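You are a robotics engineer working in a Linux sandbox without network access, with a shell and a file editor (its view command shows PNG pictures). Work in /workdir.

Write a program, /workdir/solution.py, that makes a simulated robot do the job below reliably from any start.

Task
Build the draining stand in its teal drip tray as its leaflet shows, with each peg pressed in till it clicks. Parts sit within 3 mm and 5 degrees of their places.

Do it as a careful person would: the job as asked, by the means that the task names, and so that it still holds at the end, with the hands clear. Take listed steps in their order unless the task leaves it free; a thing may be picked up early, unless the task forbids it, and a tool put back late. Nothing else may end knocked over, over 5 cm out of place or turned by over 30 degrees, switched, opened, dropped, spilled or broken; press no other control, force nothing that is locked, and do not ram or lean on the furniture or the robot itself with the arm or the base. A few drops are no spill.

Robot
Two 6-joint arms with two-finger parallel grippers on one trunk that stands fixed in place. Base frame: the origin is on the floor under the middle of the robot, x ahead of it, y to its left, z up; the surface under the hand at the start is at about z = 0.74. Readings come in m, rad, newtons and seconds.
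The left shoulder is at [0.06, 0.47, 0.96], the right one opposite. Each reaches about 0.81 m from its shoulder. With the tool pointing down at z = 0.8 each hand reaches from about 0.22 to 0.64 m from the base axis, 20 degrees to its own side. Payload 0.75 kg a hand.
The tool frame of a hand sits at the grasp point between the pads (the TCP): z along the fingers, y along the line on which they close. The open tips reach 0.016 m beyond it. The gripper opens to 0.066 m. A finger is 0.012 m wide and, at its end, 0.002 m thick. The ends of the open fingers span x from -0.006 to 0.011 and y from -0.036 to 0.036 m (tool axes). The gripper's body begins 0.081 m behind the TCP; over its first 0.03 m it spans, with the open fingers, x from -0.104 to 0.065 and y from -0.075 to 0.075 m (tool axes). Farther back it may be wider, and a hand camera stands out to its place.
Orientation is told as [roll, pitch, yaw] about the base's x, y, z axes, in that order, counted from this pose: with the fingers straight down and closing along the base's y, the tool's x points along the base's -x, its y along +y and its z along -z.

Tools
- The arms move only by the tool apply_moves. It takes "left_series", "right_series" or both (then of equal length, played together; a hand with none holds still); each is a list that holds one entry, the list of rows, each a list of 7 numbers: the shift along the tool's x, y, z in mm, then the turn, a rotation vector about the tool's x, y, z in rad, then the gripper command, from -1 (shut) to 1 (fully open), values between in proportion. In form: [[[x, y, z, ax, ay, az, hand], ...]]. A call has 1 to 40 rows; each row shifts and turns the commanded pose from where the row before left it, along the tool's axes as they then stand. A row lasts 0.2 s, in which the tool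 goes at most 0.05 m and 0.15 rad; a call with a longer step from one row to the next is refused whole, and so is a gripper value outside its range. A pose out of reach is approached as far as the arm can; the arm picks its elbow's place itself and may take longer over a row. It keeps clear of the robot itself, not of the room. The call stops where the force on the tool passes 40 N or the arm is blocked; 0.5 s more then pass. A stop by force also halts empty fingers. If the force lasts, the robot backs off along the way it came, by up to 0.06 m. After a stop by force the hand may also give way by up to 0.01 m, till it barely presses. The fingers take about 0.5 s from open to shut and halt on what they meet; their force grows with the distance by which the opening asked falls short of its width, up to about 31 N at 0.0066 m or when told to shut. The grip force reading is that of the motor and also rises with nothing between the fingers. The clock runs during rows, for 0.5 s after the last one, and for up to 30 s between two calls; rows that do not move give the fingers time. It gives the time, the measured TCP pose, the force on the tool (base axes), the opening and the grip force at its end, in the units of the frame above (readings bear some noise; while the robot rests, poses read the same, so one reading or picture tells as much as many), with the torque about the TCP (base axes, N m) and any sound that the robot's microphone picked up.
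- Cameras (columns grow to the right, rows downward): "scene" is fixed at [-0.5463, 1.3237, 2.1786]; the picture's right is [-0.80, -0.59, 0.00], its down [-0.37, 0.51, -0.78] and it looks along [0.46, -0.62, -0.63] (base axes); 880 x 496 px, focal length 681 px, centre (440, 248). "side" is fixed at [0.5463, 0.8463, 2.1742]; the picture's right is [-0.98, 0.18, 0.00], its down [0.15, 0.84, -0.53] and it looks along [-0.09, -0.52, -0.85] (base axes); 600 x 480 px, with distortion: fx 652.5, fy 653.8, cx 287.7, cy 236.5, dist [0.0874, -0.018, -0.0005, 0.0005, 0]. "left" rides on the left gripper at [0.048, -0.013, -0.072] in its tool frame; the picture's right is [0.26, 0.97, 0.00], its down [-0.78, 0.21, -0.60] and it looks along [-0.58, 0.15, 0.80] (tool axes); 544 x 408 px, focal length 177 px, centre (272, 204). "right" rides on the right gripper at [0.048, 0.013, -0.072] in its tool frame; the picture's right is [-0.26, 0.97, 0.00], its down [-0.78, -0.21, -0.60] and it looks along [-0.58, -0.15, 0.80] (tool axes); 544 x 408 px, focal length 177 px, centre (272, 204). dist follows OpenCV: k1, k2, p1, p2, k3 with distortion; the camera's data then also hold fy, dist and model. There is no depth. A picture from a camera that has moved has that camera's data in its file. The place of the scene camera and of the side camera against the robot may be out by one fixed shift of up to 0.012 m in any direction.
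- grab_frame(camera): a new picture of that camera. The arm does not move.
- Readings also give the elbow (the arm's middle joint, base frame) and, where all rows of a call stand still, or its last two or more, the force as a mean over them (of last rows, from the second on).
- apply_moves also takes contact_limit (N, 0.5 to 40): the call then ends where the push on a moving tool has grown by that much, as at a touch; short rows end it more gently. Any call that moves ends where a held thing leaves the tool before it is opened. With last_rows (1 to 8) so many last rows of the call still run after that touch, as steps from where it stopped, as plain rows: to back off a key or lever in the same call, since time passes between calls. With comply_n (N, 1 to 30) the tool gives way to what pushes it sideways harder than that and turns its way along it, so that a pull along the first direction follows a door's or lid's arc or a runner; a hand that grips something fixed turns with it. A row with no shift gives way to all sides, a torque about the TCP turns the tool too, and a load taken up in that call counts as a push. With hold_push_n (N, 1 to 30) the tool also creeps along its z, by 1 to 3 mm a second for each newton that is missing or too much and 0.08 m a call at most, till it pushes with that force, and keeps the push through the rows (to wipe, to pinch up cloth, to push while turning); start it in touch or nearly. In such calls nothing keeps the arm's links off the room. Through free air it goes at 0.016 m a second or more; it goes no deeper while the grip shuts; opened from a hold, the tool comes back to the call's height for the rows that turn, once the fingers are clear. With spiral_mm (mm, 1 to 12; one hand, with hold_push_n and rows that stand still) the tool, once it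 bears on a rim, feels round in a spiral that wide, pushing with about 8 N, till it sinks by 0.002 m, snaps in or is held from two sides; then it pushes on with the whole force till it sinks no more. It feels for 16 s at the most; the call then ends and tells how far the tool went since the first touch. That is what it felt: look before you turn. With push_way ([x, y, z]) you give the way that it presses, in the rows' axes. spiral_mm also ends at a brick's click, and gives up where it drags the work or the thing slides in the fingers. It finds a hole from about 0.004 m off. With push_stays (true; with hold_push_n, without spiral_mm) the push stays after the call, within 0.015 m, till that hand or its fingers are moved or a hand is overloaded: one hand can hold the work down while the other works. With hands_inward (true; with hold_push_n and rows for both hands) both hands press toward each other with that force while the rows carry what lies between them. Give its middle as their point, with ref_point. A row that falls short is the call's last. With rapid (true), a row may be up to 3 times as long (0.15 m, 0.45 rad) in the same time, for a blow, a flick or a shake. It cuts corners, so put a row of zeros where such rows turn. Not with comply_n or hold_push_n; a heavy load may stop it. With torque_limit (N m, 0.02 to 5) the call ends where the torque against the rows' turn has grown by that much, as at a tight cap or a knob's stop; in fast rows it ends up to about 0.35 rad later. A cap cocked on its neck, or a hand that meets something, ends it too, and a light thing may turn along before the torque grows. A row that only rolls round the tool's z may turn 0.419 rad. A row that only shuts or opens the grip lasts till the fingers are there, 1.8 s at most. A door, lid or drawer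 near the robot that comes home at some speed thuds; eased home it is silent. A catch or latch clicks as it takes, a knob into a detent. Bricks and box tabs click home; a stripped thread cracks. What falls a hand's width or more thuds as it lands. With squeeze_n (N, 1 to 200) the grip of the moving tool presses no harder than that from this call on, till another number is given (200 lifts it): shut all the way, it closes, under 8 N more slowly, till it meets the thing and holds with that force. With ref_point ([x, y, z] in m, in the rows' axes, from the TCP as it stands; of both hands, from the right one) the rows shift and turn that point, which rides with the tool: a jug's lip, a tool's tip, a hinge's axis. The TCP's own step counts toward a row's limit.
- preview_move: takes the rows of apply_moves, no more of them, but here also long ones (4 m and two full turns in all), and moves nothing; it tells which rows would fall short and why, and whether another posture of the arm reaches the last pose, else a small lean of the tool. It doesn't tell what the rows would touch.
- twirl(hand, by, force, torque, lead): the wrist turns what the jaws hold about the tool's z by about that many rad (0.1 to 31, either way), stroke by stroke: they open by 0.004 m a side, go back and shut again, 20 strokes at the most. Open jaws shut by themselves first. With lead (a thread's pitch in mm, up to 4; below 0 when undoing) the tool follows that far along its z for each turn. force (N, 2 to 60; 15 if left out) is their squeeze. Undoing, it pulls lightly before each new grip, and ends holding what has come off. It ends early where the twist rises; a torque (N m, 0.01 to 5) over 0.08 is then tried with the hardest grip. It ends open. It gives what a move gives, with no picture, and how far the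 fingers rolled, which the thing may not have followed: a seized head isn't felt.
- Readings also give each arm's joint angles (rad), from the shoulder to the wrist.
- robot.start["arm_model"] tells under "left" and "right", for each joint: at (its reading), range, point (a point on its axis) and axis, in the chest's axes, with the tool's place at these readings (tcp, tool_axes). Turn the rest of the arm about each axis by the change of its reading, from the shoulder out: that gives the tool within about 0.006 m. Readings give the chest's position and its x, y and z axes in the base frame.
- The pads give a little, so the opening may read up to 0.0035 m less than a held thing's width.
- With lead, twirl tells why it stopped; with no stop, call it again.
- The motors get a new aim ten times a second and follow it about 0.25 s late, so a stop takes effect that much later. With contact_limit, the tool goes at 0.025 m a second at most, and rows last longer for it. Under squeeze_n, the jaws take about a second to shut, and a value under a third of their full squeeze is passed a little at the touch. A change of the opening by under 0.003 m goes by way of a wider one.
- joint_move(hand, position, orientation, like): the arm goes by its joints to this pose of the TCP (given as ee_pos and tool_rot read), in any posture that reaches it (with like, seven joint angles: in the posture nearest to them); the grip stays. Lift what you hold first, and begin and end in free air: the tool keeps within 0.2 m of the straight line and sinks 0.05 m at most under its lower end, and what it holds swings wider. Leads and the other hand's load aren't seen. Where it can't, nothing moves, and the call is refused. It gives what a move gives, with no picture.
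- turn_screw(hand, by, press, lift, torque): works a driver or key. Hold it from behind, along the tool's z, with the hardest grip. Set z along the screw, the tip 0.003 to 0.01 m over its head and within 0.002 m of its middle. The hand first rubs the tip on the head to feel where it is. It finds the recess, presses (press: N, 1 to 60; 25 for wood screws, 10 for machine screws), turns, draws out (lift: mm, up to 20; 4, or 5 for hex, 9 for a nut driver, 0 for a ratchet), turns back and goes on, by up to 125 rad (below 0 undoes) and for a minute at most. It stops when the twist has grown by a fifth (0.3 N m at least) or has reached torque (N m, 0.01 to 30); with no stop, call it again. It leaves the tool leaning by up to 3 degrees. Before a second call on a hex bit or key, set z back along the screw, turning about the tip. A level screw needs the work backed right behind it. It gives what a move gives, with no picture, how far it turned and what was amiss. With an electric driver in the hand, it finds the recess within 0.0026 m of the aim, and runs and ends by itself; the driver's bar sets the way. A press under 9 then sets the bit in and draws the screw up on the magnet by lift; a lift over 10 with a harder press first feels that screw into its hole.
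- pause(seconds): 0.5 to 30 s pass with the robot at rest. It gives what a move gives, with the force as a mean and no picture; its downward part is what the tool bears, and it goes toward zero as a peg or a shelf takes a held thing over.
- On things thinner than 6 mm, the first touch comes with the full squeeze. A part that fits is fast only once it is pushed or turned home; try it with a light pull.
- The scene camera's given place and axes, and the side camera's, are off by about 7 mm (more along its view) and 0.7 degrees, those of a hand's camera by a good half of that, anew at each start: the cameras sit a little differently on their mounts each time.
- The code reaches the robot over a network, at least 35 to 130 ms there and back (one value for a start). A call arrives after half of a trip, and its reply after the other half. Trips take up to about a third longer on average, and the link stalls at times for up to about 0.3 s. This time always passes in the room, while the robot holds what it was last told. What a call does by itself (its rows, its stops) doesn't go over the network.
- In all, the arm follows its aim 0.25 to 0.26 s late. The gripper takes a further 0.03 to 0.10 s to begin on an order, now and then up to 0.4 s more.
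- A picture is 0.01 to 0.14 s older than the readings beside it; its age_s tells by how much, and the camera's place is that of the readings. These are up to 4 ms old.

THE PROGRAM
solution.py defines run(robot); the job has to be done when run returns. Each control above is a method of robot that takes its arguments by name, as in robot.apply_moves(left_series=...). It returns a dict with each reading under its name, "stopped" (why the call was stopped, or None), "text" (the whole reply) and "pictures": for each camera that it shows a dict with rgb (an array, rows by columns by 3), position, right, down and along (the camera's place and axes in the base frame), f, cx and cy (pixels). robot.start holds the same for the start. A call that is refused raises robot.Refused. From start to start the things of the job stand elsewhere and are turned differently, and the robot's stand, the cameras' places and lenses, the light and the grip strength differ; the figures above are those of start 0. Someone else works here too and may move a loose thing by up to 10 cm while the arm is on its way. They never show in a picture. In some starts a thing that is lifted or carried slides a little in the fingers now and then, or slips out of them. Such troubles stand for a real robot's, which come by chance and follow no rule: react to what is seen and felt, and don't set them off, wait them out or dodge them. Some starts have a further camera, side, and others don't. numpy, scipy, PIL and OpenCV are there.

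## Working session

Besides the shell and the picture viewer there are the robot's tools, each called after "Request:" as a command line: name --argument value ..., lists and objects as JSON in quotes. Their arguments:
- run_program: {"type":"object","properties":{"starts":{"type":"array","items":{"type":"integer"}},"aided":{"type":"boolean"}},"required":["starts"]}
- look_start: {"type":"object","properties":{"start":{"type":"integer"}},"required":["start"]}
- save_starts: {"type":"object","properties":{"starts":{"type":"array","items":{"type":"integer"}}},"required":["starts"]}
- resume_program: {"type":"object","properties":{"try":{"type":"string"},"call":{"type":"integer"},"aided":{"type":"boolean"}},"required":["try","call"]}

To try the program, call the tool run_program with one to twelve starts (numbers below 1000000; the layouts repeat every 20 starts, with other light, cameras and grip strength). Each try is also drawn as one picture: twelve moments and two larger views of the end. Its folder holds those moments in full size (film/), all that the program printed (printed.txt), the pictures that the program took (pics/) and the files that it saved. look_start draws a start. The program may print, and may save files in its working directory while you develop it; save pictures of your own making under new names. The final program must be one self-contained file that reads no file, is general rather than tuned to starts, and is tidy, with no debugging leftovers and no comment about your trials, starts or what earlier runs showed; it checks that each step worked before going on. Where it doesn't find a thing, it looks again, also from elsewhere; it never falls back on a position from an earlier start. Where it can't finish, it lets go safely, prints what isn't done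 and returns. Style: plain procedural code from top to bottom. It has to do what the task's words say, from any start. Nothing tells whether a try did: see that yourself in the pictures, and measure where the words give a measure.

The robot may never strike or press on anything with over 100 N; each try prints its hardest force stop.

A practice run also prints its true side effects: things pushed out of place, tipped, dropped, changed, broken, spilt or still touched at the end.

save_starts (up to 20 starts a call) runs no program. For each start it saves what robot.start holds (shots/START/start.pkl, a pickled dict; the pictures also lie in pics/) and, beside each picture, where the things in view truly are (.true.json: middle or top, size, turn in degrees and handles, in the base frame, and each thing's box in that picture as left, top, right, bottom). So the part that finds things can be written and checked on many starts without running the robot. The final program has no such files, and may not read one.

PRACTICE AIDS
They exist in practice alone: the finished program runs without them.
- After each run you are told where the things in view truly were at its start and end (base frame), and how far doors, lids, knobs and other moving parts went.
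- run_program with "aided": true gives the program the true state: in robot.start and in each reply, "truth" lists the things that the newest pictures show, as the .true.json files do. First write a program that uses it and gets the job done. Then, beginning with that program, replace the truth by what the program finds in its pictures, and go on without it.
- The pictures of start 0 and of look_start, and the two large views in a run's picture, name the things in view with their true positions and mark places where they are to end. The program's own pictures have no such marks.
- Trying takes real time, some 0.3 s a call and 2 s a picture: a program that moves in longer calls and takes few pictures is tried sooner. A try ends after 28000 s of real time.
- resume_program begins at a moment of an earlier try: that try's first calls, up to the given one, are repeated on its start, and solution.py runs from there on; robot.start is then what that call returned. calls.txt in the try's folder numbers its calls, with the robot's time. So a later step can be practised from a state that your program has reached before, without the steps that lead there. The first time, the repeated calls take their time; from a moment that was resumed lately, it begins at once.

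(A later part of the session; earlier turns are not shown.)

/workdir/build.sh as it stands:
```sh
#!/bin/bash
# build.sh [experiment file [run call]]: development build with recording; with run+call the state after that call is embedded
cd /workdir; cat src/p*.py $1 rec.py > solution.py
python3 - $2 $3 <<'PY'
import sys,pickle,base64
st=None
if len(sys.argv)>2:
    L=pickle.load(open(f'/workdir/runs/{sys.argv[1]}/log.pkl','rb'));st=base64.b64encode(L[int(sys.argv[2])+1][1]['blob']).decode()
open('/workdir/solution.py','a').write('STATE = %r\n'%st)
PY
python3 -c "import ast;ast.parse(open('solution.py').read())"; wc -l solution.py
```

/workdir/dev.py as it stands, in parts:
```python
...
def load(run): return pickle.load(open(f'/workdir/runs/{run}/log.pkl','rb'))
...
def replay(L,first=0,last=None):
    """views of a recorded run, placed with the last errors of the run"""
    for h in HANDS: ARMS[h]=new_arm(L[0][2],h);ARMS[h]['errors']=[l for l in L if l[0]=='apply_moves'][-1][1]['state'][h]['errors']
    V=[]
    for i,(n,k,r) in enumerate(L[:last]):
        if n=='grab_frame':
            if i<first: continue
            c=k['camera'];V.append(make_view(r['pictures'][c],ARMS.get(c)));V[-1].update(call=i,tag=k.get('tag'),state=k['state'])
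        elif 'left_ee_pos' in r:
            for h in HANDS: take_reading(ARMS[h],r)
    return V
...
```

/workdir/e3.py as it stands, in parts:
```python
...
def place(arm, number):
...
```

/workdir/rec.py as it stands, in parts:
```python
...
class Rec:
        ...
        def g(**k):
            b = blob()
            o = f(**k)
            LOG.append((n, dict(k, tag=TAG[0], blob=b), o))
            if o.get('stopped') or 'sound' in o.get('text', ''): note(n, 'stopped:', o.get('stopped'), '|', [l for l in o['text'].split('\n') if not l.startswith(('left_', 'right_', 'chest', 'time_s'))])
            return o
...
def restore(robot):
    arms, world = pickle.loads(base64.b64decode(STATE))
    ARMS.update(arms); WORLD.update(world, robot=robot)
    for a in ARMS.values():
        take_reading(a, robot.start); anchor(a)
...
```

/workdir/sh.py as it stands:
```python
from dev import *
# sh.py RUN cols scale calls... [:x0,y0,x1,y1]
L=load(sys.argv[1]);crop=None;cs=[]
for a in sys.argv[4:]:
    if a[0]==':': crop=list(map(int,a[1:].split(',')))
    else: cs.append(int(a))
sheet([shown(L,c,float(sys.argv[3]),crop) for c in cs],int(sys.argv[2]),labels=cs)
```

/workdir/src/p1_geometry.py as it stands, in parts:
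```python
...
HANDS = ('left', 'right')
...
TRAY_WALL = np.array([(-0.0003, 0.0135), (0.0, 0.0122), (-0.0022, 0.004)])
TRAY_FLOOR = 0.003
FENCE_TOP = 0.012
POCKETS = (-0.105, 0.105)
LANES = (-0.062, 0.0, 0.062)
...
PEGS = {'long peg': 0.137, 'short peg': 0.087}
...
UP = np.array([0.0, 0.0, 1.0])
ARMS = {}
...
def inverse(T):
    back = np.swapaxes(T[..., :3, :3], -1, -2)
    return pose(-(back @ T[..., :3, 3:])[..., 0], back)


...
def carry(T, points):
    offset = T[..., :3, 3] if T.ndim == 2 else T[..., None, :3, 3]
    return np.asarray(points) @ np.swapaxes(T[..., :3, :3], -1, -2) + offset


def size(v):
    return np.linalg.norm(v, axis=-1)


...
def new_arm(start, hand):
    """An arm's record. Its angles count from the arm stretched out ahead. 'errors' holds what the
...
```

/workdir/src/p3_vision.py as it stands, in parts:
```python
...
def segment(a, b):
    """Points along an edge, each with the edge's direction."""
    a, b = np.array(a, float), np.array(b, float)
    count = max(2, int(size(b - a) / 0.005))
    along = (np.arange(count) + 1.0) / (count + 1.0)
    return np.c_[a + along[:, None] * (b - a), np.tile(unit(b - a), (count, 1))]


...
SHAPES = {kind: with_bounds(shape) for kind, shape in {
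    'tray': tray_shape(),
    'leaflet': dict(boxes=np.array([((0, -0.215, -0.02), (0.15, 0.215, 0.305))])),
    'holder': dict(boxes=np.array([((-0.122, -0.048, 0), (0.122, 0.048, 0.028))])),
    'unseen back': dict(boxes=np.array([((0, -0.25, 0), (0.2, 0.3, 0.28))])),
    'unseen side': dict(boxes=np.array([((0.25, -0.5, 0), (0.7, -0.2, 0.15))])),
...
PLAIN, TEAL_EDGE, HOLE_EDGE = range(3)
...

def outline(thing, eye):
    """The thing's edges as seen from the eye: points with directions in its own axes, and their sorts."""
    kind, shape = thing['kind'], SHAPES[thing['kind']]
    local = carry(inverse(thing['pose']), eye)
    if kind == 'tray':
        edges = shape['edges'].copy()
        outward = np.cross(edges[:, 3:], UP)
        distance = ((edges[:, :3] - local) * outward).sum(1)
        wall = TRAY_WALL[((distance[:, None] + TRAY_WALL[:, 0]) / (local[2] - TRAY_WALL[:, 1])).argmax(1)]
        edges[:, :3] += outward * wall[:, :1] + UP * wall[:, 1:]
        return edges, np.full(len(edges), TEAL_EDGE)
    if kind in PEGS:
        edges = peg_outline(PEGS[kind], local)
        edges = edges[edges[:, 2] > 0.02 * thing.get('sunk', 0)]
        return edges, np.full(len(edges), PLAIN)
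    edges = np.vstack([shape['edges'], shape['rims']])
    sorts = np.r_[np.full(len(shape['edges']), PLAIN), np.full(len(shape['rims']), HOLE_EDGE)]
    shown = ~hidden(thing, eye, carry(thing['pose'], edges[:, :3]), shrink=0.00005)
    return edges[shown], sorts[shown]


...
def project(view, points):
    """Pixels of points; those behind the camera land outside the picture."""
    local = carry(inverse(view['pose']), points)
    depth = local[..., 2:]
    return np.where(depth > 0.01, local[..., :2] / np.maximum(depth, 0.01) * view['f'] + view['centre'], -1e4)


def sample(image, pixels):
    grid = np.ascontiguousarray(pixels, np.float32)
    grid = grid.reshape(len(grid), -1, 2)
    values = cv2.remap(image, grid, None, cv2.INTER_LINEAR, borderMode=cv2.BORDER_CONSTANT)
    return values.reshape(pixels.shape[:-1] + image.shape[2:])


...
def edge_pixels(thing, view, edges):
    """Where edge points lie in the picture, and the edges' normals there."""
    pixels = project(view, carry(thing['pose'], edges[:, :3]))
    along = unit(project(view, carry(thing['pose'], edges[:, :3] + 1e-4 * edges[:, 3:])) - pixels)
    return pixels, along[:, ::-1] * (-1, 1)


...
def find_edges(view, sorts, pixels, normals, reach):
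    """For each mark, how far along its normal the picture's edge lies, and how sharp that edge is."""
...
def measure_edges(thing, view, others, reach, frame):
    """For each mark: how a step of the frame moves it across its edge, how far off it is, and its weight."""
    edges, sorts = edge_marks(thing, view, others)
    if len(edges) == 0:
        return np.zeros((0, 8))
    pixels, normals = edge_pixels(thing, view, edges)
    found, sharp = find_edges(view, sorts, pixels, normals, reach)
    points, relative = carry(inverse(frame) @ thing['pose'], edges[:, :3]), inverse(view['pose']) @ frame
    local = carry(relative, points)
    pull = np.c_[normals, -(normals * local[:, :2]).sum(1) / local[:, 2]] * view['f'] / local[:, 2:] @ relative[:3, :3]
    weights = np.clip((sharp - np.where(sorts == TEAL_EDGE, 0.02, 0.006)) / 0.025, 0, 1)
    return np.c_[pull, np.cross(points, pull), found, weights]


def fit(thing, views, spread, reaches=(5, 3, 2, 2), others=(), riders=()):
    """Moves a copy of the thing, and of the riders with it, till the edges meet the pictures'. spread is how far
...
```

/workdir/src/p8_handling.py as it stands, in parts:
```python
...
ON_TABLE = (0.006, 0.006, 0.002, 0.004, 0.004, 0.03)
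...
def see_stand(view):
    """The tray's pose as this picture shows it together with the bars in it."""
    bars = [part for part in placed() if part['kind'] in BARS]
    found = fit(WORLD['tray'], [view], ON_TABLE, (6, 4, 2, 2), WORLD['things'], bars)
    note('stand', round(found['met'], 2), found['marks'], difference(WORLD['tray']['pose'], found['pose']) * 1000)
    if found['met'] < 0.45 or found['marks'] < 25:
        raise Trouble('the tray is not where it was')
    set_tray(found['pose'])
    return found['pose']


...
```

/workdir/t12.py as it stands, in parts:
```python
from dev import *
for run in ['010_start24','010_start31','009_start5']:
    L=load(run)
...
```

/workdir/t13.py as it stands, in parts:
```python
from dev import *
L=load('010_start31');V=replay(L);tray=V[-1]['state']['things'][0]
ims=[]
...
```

View /workdir/v/a.png

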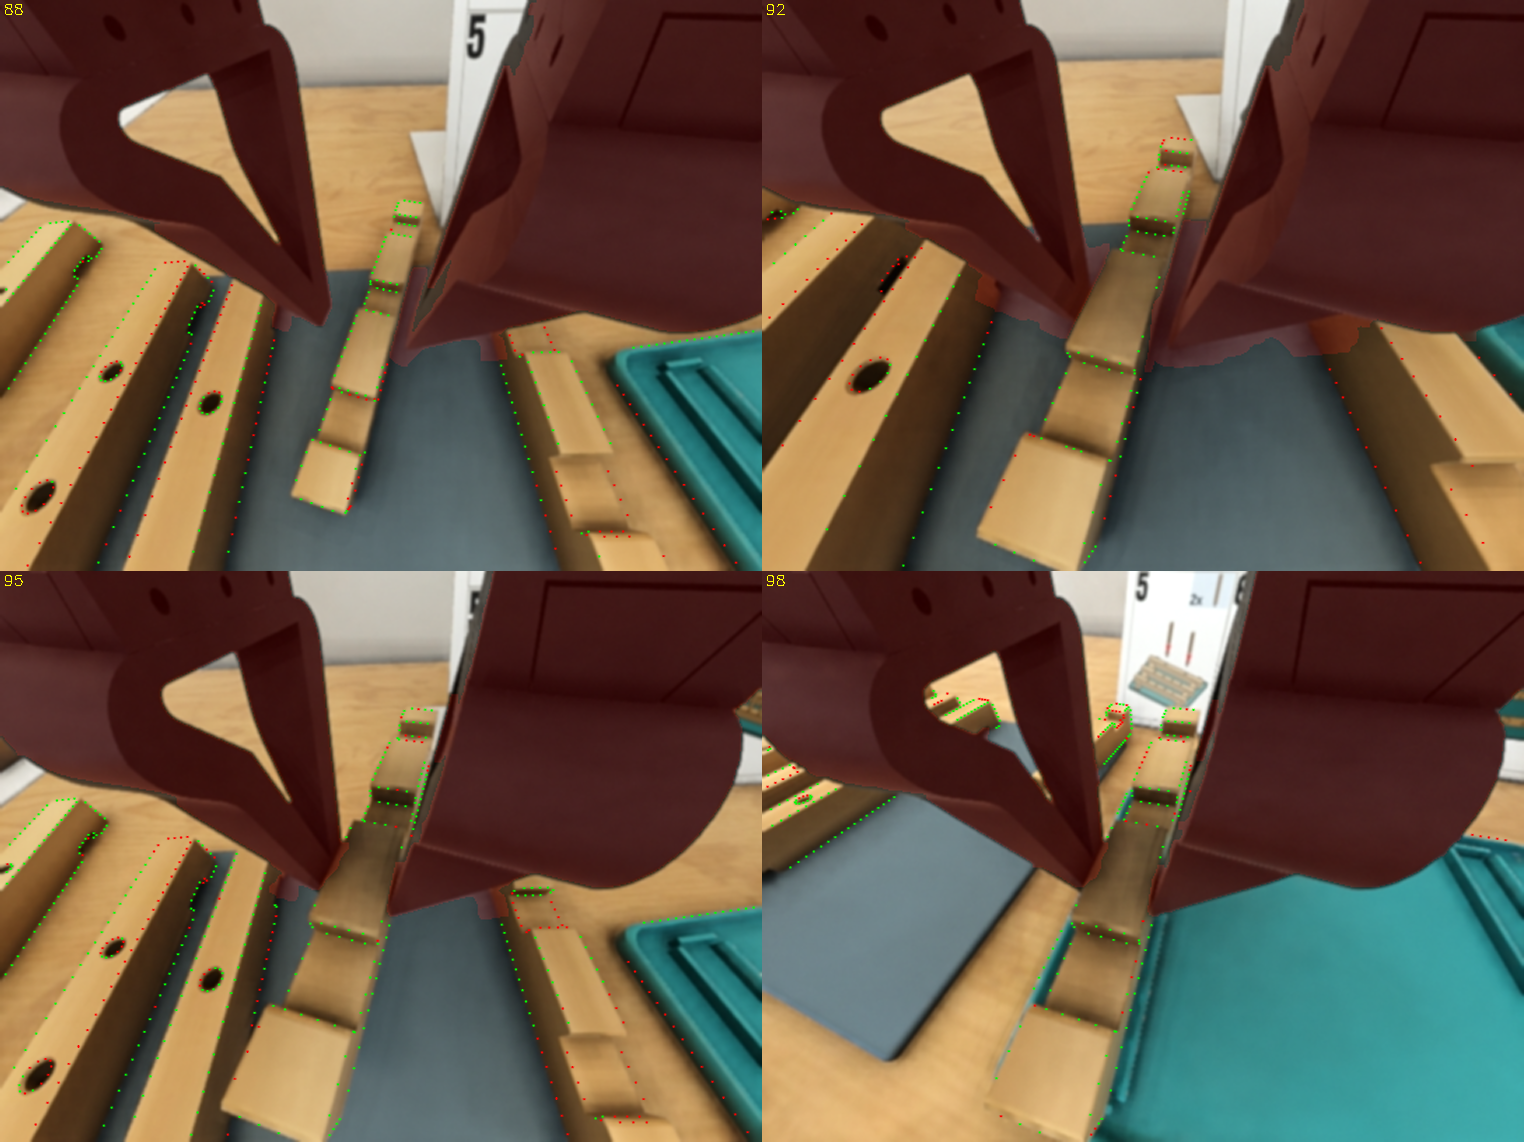

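```bash
cd /workdir; cat > t15.py <<'EOF'
from dev import *
# estimate the fence near-top edge's offset (a) and height (z) from calibrated views
rows={0:[],1:[],2:[],3:[]}
for run in ['010_start31','010_start24','010_start33']:
  L=load(run)
  for h in HANDS: ARMS[h]=new_arm(L[0][2],h);ARMS[h]['errors']=[l for l in L if l[0]=='apply_moves'][-1][1]['state'][h]['errors']
  V=replay(L);tray=V[-1]['state']['things'][0]
  for v in V[:24]:
    t=fit(tray,[v],ON_TABLE,(4,2,2));eye=carry(inverse(t['pose']),v['pose'][:3,3])
    if t['met']<0.8: continue
    for p in POCKETS:
      for out,half,ln,kk in (((1,0,0),0.0131,0.085,0),((-1,0,0),0.0131,0.085,0),((0,1,0),0.0934,0.008,2),((0,-1,0),0.0934,0.008,2)):
        out=np.array(out,float);c=np.array([p,0,0.012])+half*out;side=np.sign((eye-c)@out)
        al=np.cross(out,UP)*side;c=c+side*out*0.001
        E=segment(c-al*ln,c+al*ln);px,n=edge_pixels(t,v,E)
        ok=(sample(v['free'],px)>5)&(size(E[:,:3]-eye)<0.25)
        if ok.sum()<3: continue
        E,px,n=E[ok],px[ok],n[ok]
        f,sh=find_edges(v,np.full(len(E),HOLE_EDGE),px,n,2.5)
        da=((project(v,carry(t['pose'],E[:,:3]+out*1e-3))-px)*n).sum(1);dz=((project(v,carry(t['pose'],E[:,:3]+UP*1e-3))-px)*n).sum(1)
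        rows[kk+int(side>0)].append((np.median(da),np.median(dz),np.median(f),np.median(sh),abs((eye-c)@out)/eye[2]))
for k,r in rows.items():
    r=np.array(r);g=(r[:,3]>0.008)&(r[:,4]>0.15);x=np.linalg.lstsq(r[g,:2],r[g,2],rcond=None)[0]
    print(['long inner','long outer','end inner','end outer'][k],len(r),g.sum(),'a,z',x,'res',np.std(r[g,2]-r[g,:2]@x).round(2),'sharp',np.percentile(r[:,3],[10,50,90]).round(3)*100)
EOF
python3 t15.py
```

```text
long inner 7 5 a,z [0.04 0.49] res 0.34 sharp [ 6.6 12.  18.3]
long outer 10 10 a,z [0.7  0.73] res 0.31 sharp [11.4 17.5 26.2]
end inner 3 3 a,z [ 10.44 -35.96] res 0.03 sharp [ 9.2  9.5 11.5]
end outer 1 0 a,z [0. 0.] res nan sharp [11.1 11.1 11.1]
numpy/_core/_methods.py:222: RuntimeWarning: Degrees of freedom <= 0 for slice
  ret = _var(a, axis=axis, dtype=dtype, out=out, ddof=ddof,
numpy/_core/_methods.py:180: RuntimeWarning: invalid value encountered in divide
  arrmean = um.true_divide(arrmean, div, out=arrmean,
numpy/_core/_methods.py:214: RuntimeWarning: invalid value encountered in scalar divide
  ret = ret.dtype.type(ret / rcount)
```

```bash
cd /workdir; sed -i "s/if t\['met'\]<0.8: continue/print(round(t['met'],2),end=' ')/; s/<0.25)/<0.32)/" t15.py; python3 t15.py 2>&1 | grep -v -i warn | cut -c1-600
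```

```text
1.0 1.0 1.0 0.92 1.0 1.0 1.0 0.93 0.84 1.0 0.99 0.99 0.95 0.99 0.99 0.86 0.97 0.98 0.99 0.98 0.92 0.96 0.96 0.93 0.78 0.97 1.0 0.87 0.99 0.99 1.0 0.78 0.99 1.0 0.83 0.84 0.92 0.98 0.99 0.99 1.0 0.99 0.98 0.86 0.82 0.99 0.95 1.0 0.99 1.0 0.81 1.0 0.99 0.99 0.99 0.99 1.0 0.73 1.0 1.0 0.99 1.0 0.99 1.0 0.97 0.93 0.99 1.0 0.98 0.99 0.76 0.99 long inner 42 35 a,z [0.03 0.35] res 0.38 sharp [ 7.  11.7 17.6]
long outer 46 39 a,z [0.46 0.52] res 0.4 sharp [ 6.7 13.7 21.3]
end inner 30 27 a,z [-0.35  0.2 ] res 0.19 sharp [ 9.1 12.3 18.3]
end outer 23 19 a,z [-0.23  0.76] res 0.25 sharp [12.4 17.4 21.1]
```

```bash
cd /workdir; python3 - <<'EOF'
p='src/p3_vision.py';s=open(p).read()
s=s.replace('''def outline(thing, eye):''','''def tray_outline(eye):
    """The tray's silhouette and the upper edges of those sides of the fences that face a near eye."""
    rim = SHAPES['tray']['edges'].copy()
    outward = np.cross(rim[:, 3:], UP)
    distance = ((rim[:, :3] - eye) * outward).sum(1)
    wall = TRAY_WALL[((distance[:, None] + TRAY_WALL[:, 0]) / (eye[2] - TRAY_WALL[:, 1])).argmax(1)]
    rim[:, :3] += outward * wall[:, :1] + UP * wall[:, 1:]
    fences = [np.zeros((0, 6))]
    for pocket in POCKETS:
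        for step in np.array([(1, 0, 0), (-1, 0, 0), (0, 1, 0), (0, -1, 0)]):
            ridge = (pocket, 0, FENCE_TOP) + step * POCKET_HALF
            aside = (eye - ridge) @ step
            facing = step * np.sign(aside)
            along = np.cross(facing, UP) * (POCKET_HALF - 0.004)
            if abs(aside) > 0.15 * eye[2]:
                fences.append(segment(ridge + 0.0011 * facing - along, ridge + 0.0011 * facing + along))
    fences = np.vstack(fences)
    fences = fences[size(fences[:, :3] - eye) < 0.22]
    return np.vstack([rim, fences]), np.r_[np.full(len(rim), TEAL_EDGE), np.full(len(fences), DARK_TO_LIGHT)]


def outline(thing, eye):''')
a=s.index("        edges = shape['edges'].copy()\n        outward");b=s.index("    if kind in PEGS:\n        edges = peg_outline")
s=s[:a]+"        return tray_outline(local)\n"+s[b:]
s=s.replace('HOLE_EDGE','DARK_TO_LIGHT')
open(p,'w').write(s)
p='src/p1_geometry.py';s=open(p).read()
s=s.replace("FENCE_TOP = 0.012\n","FENCE_TOP = 0.0124\nPOCKET_HALF = np.array([0.0132, 0.0932, 0])\n")
open(p,'w').write(s)
EOF
./build.sh e3.py; cat > e4.py <<'EOF'


def run(robot):
    restore(robot)
    place(ARMS['left'], 0)
    step()
    step()
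EOF
sed -i '/^def run/,$d' e3.py; cp e3.py src/p9z_tmp.py; ./build.sh e4.py 011_start0 97
```

```text
1457 solution.py
1460 solution.py
```

Request:
resume_program --try "011_start0" --call 97

```text
start 0: the program ran to its end; ended at 230 s after 1 calls; force stops 0; side effects: drain bearer0 is still touched; picture: runs/012_start0/film.png
truly, at the start (base frame, m): drip tray middle [0.436, -0.051, 0.747], turned -86.0 degrees; cross bearer middle [0.56, 0.228, 0.762], turned -18.0 degrees; cross bearer middle [0.534, 0.152, 0.762], turned 177.0 degrees; plate rail middle [0.46, 0.355, 0.761], turned 0.0 degrees; plate rail middle [0.516, 0.453, 0.753], turned 7.0 degrees; cup rail middle [0.46, 0.305, 0.761], turned 0.0 degrees; short peg middle [0.358, -0.33, 0.793], turned -97.0 degrees; short peg middle [0.352, -0.375, 0.793], turned -97.0 degrees; short peg middle [0.405, -0.335, 0.793], turned -97.0 degrees; short peg middle [0.4, -0.381, 0.793], turned -97.0 degrees; short peg middle [0.453, -0.341, 0.793], turned -97.0 degrees; short peg middle [0.448, -0.386, 0.793], turned -97.0 degrees; short peg middle [0.501, -0.346, 0.793], turned -97.0 degrees; short peg middle [0.495, -0.392, 0.793], turned -97.0 degrees; long peg middle [0.548, -0.352, 0.818], turned -97.0 degrees; long peg middle [0.543, -0.398, 0.818], turned -97.0 degrees
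truly, at the end (base frame, m): drip tray middle [0.436, -0.051, 0.747], turned -86.0 degrees; cross bearer middle [0.432, 0.052, 0.812], turned 5.0 degrees; cross bearer middle [0.534, 0.152, 0.762], turned 177.0 degrees; plate rail middle [0.46, 0.355, 0.761], turned 0.0 degrees; plate rail middle [0.516, 0.453, 0.753], turned 7.0 degrees; cup rail middle [0.46, 0.305, 0.761], turned 0.0 degrees; short peg middle [0.358, -0.33, 0.793], turned -97.0 degrees; short peg middle [0.352, -0.375, 0.793], turned -97.0 degrees; short peg middle [0.405, -0.335, 0.793], turned -97.0 degrees; short peg middle [0.4, -0.381, 0.793], turned -97.0 degrees; short peg middle [0.453, -0.341, 0.793], turned -97.0 degrees; short peg middle [0.448, -0.386, 0.793], turned -97.0 degrees; short peg middle [0.501, -0.346, 0.793], turned -97.0 degrees; short peg middle [0.495, -0.392, 0.793], turned -97.0 degrees; long peg middle [0.548, -0.352, 0.818], turned -97.0 degrees; long peg middle [0.543, -0.398, 0.818], turned -97.0 degrees
[1] load 0.78 132 [ 0.1 -0.4  0.1  5.6 -4.5  1.5] opening 19.1
[1] stand 0.89 19 [ 0.2 -0.3 -0.1  0.1  0.2  1.7]
Traceback (most recent call last):
  File "solution.py", line 1454, in run
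    try: _run(Rec(robot))
         ~~~~^^^^^^^^^^^^
  File "solution.py", line 1420, in run
    place(ARMS['left'], 0)
    ~~~~~^^^^^^^^^^^^^^^^^
  File "solution.py", line 1388, in place
    target = nearest_like(part, see_stand(view) @ seat)
                                ~~~~~~~~~^^^^^^
  File "solution.py", line 1247, in see_stand
    raise Trouble('the tray is not where it was')
<run_path>.Trouble: the tray is not where it was

cpu 0 calls 3 pictures 1
```

```bash
cd /workdir; sed -i 's/facing = step \* np.sign(aside)/facing = step * (1 if aside > 0.15 * eye[2] else -1)/; /if abs(aside) > 0.15 \* eye\[2\]:/d; s/^                fences.append(segment(ridge/            fences.append(segment(ridge/' src/p3_vision.py; python3 sh.py 012_start0 1 2.2 1 :0,0,544,260
```

```text
(no output)
```

View /workdir/v/a.png

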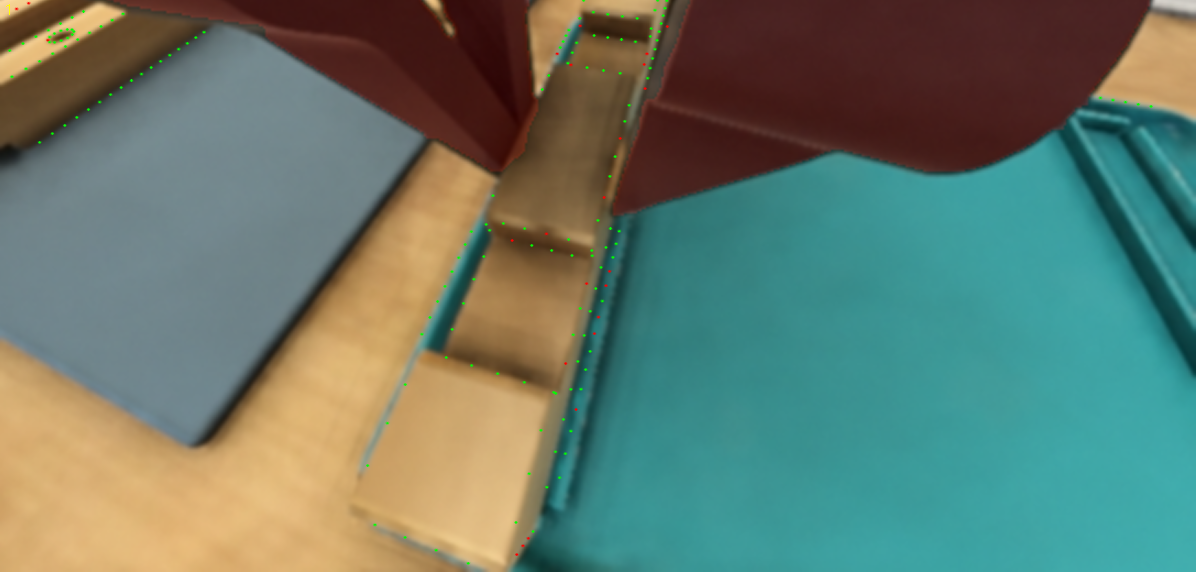

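```bash
cd /workdir; sed -i 's/fences\[size(fences\[:, :3\] - eye) < 0.22\]/fences[size(fences[:, :3] - eye) < 0.3]/' src/p3_vision.py; python3 - <<'EOF'
p='/workdir/src/p3_vision.py';s=open(p).read()
s=s.replace("""/ 0.025, 0, 1)
    return np.c_[pull""","""/ 0.025, 0, 1)
    weights *= (sorts != DARK_TO_LIGHT) | (reach < 8)
    return np.c_[pull""")
open(p,'w').write(s)
EOF
sed -i "s/found\['marks'\] < 25/found['marks'] < 12/" src/p8_handling.py; ./build.sh e4.py 011_start0 97
```

```text
1460 solution.py
```

Request:
resume_program --try "011_start0" --call 97

```text
start 0: the program ran to its end; ended at 347 s after 81 calls; force stops 0; side effects: none; picture: runs/013_start0/film.png
truly, at the start (base frame, m): drip tray middle [0.436, -0.051, 0.747], turned -86.0 degrees; cross bearer middle [0.56, 0.228, 0.762], turned -18.0 degrees; cross bearer middle [0.534, 0.152, 0.762], turned 177.0 degrees; plate rail middle [0.46, 0.355, 0.761], turned 0.0 degrees; plate rail middle [0.516, 0.453, 0.753], turned 7.0 degrees; cup rail middle [0.46, 0.305, 0.761], turned 0.0 degrees; short peg middle [0.358, -0.33, 0.793], turned -97.0 degrees; short peg middle [0.352, -0.375, 0.793], turned -97.0 degrees; short peg middle [0.405, -0.335, 0.793], turned -97.0 degrees; short peg middle [0.4, -0.381, 0.793], turned -97.0 degrees; short peg middle [0.453, -0.341, 0.793], turned -97.0 degrees; short peg middle [0.448, -0.386, 0.793], turned -97.0 degrees; short peg middle [0.501, -0.346, 0.793], turned -97.0 degrees; short peg middle [0.495, -0.392, 0.793], turned -97.0 degrees; long peg middle [0.548, -0.352, 0.818], turned -97.0 degrees; long peg middle [0.543, -0.398, 0.818], turned -97.0 degrees
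truly, at the end (base frame, m): drip tray middle [0.436, -0.051, 0.747], turned -86.0 degrees; cross bearer middle [0.428, 0.054, 0.759], turned 4.0 degrees; cross bearer middle [0.445, -0.156, 0.759], turned 4.0 degrees; plate rail middle [0.375, -0.055, 0.77], turned 94.0 degrees; plate rail middle [0.516, 0.453, 0.753], turned 7.0 degrees; cup rail middle [0.46, 0.305, 0.761], turned 0.0 degrees; short peg middle [0.358, -0.33, 0.793], turned -97.0 degrees; short peg middle [0.352, -0.375, 0.793], turned -97.0 degrees; short peg middle [0.405, -0.335, 0.793], turned -97.0 degrees; short peg middle [0.4, -0.381, 0.793], turned -97.0 degrees; short peg middle [0.453, -0.341, 0.793], turned -97.0 degrees; short peg middle [0.448, -0.386, 0.793], turned -97.0 degrees; short peg middle [0.501, -0.346, 0.793], turned -97.0 degrees; short peg middle [0.495, -0.392, 0.793], turned -97.0 degrees; long peg middle [0.548, -0.352, 0.818], turned -97.0 degrees; long peg middle [0.543, -0.398, 0.818], turned -97.0 degrees
  5.5]
[47] load 0.91 51 [-0.2 -0.1 -0.4  1.3  1.3 -0.5] opening 19.5
[47] stand 0.7 113 [ 0.1 -0.2  2.2  0.   6.6 -0.4]
[47] OFF [-0.6  0.1 12.1 -2.6  5.2 -6.2] F [-5.2 -5.1  0.6]
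[48] miss [ 0.3 -0.1 -0.1  5.7  2.1 -4.4]
[49] load 0.94 51 [ 0.   0.1 -0.1  1.4  1.8  1.7] opening 19.5
[49] stand 0.58 122 [ 0.3 -2.1 -0.6  0.7 -0.9  3.7]
[49] OFF [ 2.1  0.6  6.1 13.8  0.4  3.4] F [0.5 0.9 1.4]
[50] miss [ 2.7  0.2 -3.7  4.5  7.   6.8]
[51] load 0.91 58 [  0.   -0.2   1.2 -14.   -7.3   0.6] opening 19.5
[51] stand 0.63 107 [ 0.1 -0.1 -0.5  0.8  0.8 -1.5]
[51] OFF [  2.4  -0.3   3.7 -10.2 -14.3  -3.8] F [-2.4 -2.9  8.5]
[54] stand 0.78 230 [ 0.2  0.6 -0.2  2.4 -1.9 -2.5]
[54] part 0.97 77 [  1.5  -0.    2.2  -0.7 -11.4  -2.3]
[54] PLAN plate rail 2 left 0.37
[58] part 0.87 83 [-0.3  0.5 -0.9  4.4 -4.2 -0.8]
[59] miss [ 0.9 -0.5  0.5  0.8  2.5 -4.8]
[60] part 0.74 103 [-0.2 -0.3  1.7 13.4 15.6  3.6]
[61] miss [-0.6  0.4 -1.7  0.5 -5.9  0.9]
[62] part 0.84 87 [  0.1   1.6  -2.5  78.9 -18.8  -3.6]
[63] closed 19.6 of 20.0
[65] load 0.81 77 [ 0.2 -0.8  0.1  5.9 -3.8 -4.7] opening 19.6
[68] load 0.83 106 [ -1.1  -0.3   2.2 -59.6  13.5   4.5] opening 19.6
[68] stand 0.98 57 [-4.   0.1 -0.1 -0.2  1.   4.8]
[68] OFF [ -3.3   0.6  50.2 -58.5   8.6  -5.2] F [-6.6  9.7 -0.1]
[69] miss [-1.3 -3.  -1.3  8.   3.2 -0.4]
[70] load 0.84 110 [ 0.2  0.1 -0.3 -4.5 -1.3 -0.6] opening 19.6
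[70] stand 0.94 57 [ 0.7  0.  -0.2  0.3  0.9  0.3]
[70] OFF [  2.5  -3.1  31.  -11.9   1.7   0.8] F [-4.6  6.5 -0.1]
[71] miss [ 1.7  1.6  0.1 -0.7  0.9  3.9]
[72] load 0.86 111 [-0.1 -0.2 -0.4 -1.8 -0.8 -0.7] opening 19.6
[72] stand 0.76 51 [ 0.6  0.3 -0.1 -1.5  1.2  0.6]
[72] OFF [-1.   1.8 17.5 -3.6  0.3 -5.4] F [-7.4 10.5 -0.1]
[73] miss [ 1.6 -1.1 -1.4 -2.2  4.3 -0.2]
[74] load 0.87 112 [-0.1 -0.   0.4 -4.3  7.1 -0.9] opening 19.6
[74] stand 0.84 47 [ 3.3 -0.1 -0.1  1.5  0.3  0.4]
[74] OFF [ 1.8 -1.3 14.4  0.9 10.5 -1.5] F [-2.1  1.   1.5]
[75] miss [-1.6  0.1  0.8 -1.   0.6 -8.6]
[76] load 0.86 105 [ 0.1  0.1  0.5 -7.6 15.  -3.8] opening 19.6
[76] stand 0.75 36 [-1.9  1.2  1.7 -0.3  1.1 -0.6]
[76] OFF [-0.4  1.3  1.4 -7.  16.4  5. ] F [-5.7  9.7  1.8]
[77] miss [ 1.1  0.6 -1.7  2.4 -0.5  3.1]
[78] load 0.86 103 [-0.5  0.2  0.1 -1.2  2.6  2. ] opening 19.6
[78] stand 0.74 35 [ 0.7 -0.2  1.9  1.5  0.5 -0.7]
[78] OFF [-0.7  0.7 -0.2 -2.3  1.5  0.1] F [-8.9 10.7  3.5]
[81] stand 0.83 167 [-0.6 -0.5 -0.2 -7.7  0.2  0.2]
[81] part 0.9 96 [-0.5  0.3  0.   3.9  4.1  1.7]
cpu 7 calls 83 pictures 34
```

```bash
cd /workdir; head -62 runs/013_start0/printed.txt | cut -c1-110; python3 sh.py 013_start0 3 0.95 30 32 34 68 74 78
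```

```text
[1] load 0.85 127 [ 0.1 -0.4  0.1  4.4 -3.2  1.6] opening 19.1
[1] stand 0.87 60 [-0.1  0.2 -0.8  1.7 -1.6  0.7]
[1] OFF [-3.4  1.8 54.7 16.   1.4  8.6] F [-0.4 -0.5  2.5]
[2] miss [  3.1   2.4   3.  -11.8   4.   -0.4]
[3] load 0.82 123 [-0.5 -0.1  0.1  0.2  0.4 -0.2] opening 19.1
[3] stand 0.83 46 [-0.1  0.9 -0.6  0.1 -0.3  0.4]
[3] OFF [  3.5  -2.6  26.6 -10.4  -1.9   0. ] F [ 1.3 -0.7  1.7]
[4] miss [-1.6 -0.6 -1.5  7.5  1.3  6.9]
[5] load 0.8 124 [ 0.2  0.2  0.2 -1.  -1.8 -0.1] opening 19.1
[5] stand 0.82 55 [ 0.4 -0.2 -0.2  0.4  0.8 -0.2]
[5] OFF [-1.5  0.8 19.3  7.5 -3.5 -6.9] F [-2.9  3.9  1.7]
[6] miss [ 1.9  0.8  2.5 -6.2  6.  -1. ]
[7] load 0.8 125 [ 0.1 -0.1 -0.2 -5.6  0.1  0.5] opening 19.1
[7] stand 0.74 51 [-0.3  0.2 -0.6 -1.3 -0.4  1.7]
[7] OFF [  2.2  -0.7   9.7 -13.1  -4.1  -0. ] F [ 0.1 -1.1  2.5]
[8] miss [-0.1  0.2 -0.2 -5.2 -1.   2. ]
[9] load 0.76 125 [ 0.2 -0.3  0.5 -1.   0.9  0.5] opening 19.1
[9] stand 0.77 51 [ 0.1 -0.4 -0.1  0.6  0.  -1.7]
[9] OFF [-0.2 -0.7  4.2 -5.8 -0.1  0.2] F [-0.6  0.3  1.8]
[10] miss [-0.1  0.6 -3.4  0.2  0.  -0.2]
[11] load 0.78 100 [-0.4  0.1 -0.4  0.3  0.   1.7] opening 19.1
[11] stand 0.93 41 [ 0.2  0.  -0.3  1.7  0.  -1. ]
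[11] OFF [-0.3 -0.6  1.2  0.5 -1.   2.9] F [-4.3  3.6  9.6]
[14] stand 0.82 181 [-0.  -0.3 -0.3  1.1  3.2 -1.6]
[14] part 0.95 99 [-0.3 -0.9  1.5 -5.7  1.8  3.4]
[14] PLAN bearer 1 left 3.17
[17] part 0.77 66 [-0.5 -0.  -1.6 -3.1  3.3  2.7]
[18] miss [-2.   0.7  0.1 -0.  -6.9 -4.4]
[19] part 0.73 59 [-0.2 -0.3  0.6 -5.7  2.9  2.3]
[20] miss [-0.2  0.5  0.3 -4.9  4.2  2.6]
[21] part 0.84 57 [-0.  -0.   0.8 -5.5 12.9 -4.6]
[22] closed 19.3 of 20.0
[24] load 0.93 55 [  0.1   0.3  -0.1 -13.2   2.6   8.3] opening 19.3
[27] load 0.79 48 [-1.5 -0.4  3.5 17.2  8.5 -2.5] opening 19.3
[29] part 0.88 50 [  1.5  -0.   -4.5 -21.5 -15.2   2.7]
[30] miss [-0.3 -0.8  1.5  1.4  3.4 -3.8]
[31] part 0.8 55 [  1.3  -0.5  -3.1 -15.1 -35.3  -0.8]
[32] miss [ 1.   1.2 -2.3 -7.7 -8.  -5.6]
[33] part 0.67 57 [ 0.6 -0.8  0.9  7.2  6.7  8. ]
[34] closed 19.6 of 20.0
[38] load 0.78 51 [-0.1 -0.1 -0.1 -4.1  2.7  2.7] opening 19.6
[41] load 0.8 59 [ -0.1  -0.1  -2.1 -10.4  33.7   9.7] opening 19.6
[41] stand 0.73 148 [-0.3 -0.1 -0.4 -3.3  0.8 -1.3]
[41] OFF [-2.4  0.9 47.5 -8.6 38.6 15.1] F [6.2 5.6 0.5]
[42] miss [ 0.4 -0.2  0.8 -0.5 -5.7 13. ]
[43] load 0.91 51 [  0.8   0.3  -1.5  -2.  -87.1 -21. ] opening 19.6
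[43] stand 0.46 151 [ -0.5  -1.6   1.6  -2.2   1.3 -22.5]
[43] OFF [  5.2  -0.4  25.7   0.6 -80.5 -11.3] F [1.3 1.1 1.6]
[44] miss [-0.3  0.2  0.3 -1.1  3.8 -7.3]
[45] load 0.87 57 [-0.2  0.1 -0.1  1.1  2.1 -0.5] opening 19.5
[45] stand 0.74 112 [ 0.   3.1  2.4  0.4  5.4 22. ]
[45] OFF [ -5.7   0.4  17.4  -5.3   1.  -15.5] F [-5.3 -5.2  0.6]
[46] miss [-0.5 -0.3 -0.4 -3.6 -4.4  5.5]
[47] load 0.91 51 [-0.2 -0.1 -0.4  1.3  1.3 -0.5] opening 19.5
[47] stand 0.7 113 [ 0.1 -0.2  2.2  0.   6.6 -0.4]
[47] OFF [-0.6  0.1 12.1 -2.6  5.2 -6.2] F [-5.2 -5.1  0.6]
[48] miss [ 0.3 -0.1 -0.1  5.7  2.1 -4.4]
[49] load 0.94 51 [ 0.   0.1 -0.1  1.4  1.8  1.7] opening 19.5
[49] stand 0.58 122 [ 0.3 -2.1 -0.6  0.7 -0.9  3.7]
[49] OFF [ 2.1  0.6  6.1 13.8  0.4  3.4] F [0.5 0.9 1.4]
[50] miss [ 2.7  0.2 -3.7  4.5  7.   6.8]
[51] load 0.91 58 [  0.   -0.2   1.2 -14.   -7.3   0.6] opening 19.5Traceback (most recent call last):
  File "/workdir/sh.py", line 7, in <module>
    sheet([shown(L,c,float(sys.argv[3]),crop) for c in cs],int(sys.argv[2]),labels=cs)
           ~~~~~^^^^^^^^^^^^^^^^^^^^^^^^^^^^^
  File "/workdir/dev.py", line 62, in shown
    v=view_at(L,i)
  File "/workdir/dev.py", line 60, in view_at
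    state_at(L,i);c=L[i][1]['camera'];return make_view(L[i][2]['pictures'][c],ARMS.get(c))
                    ~~~~~~~^^^^^^^^^^
KeyError: 'camera'
```

View /workdir/runs/013_start0/film.png

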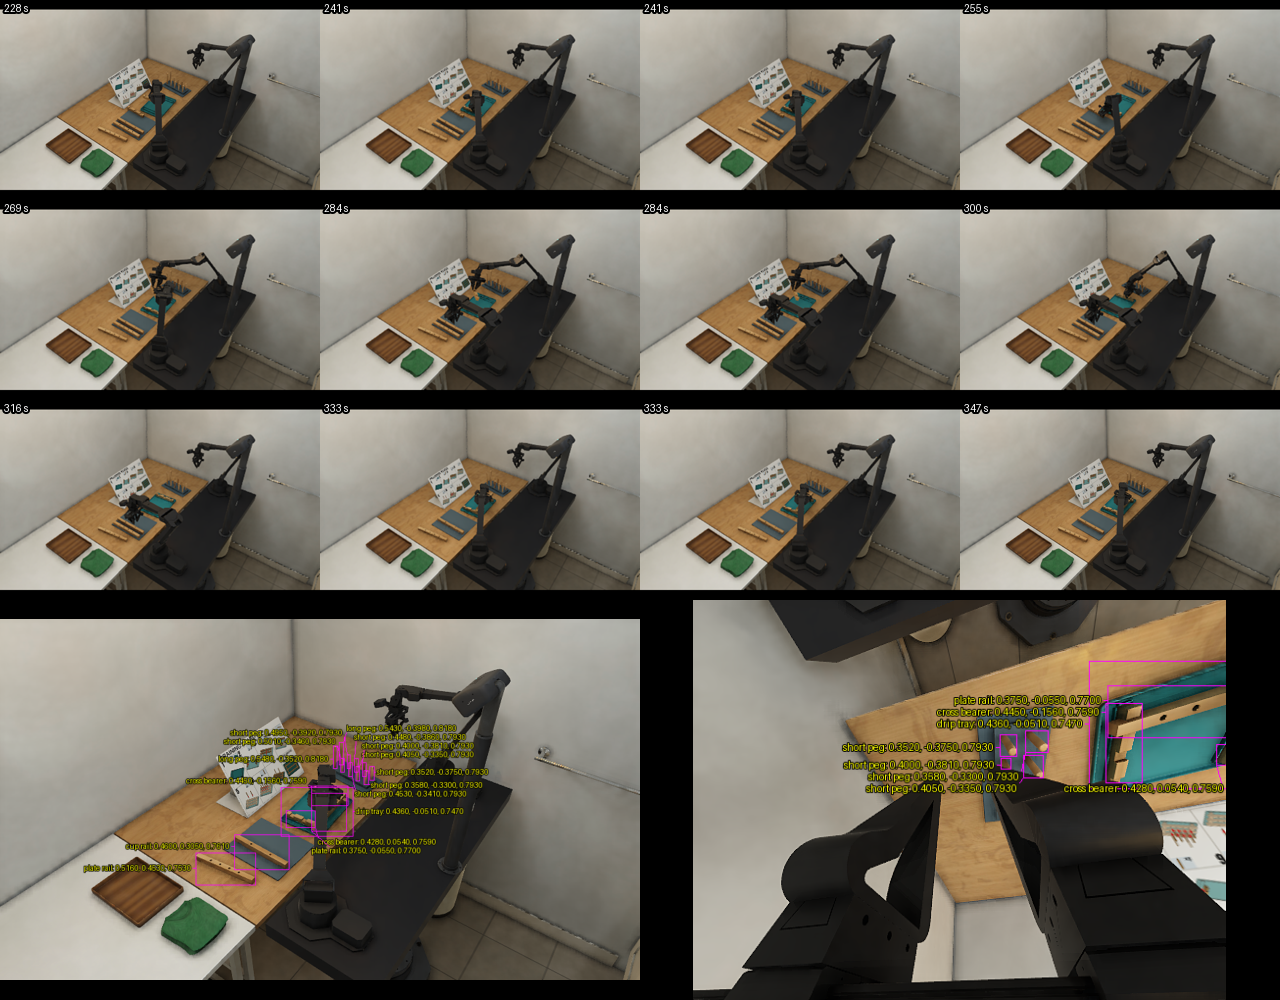

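```bash
cd /workdir; python3 sh.py 013_start0 3 0.98 31 41 43 62 68 76
```

```text
(no output)
```

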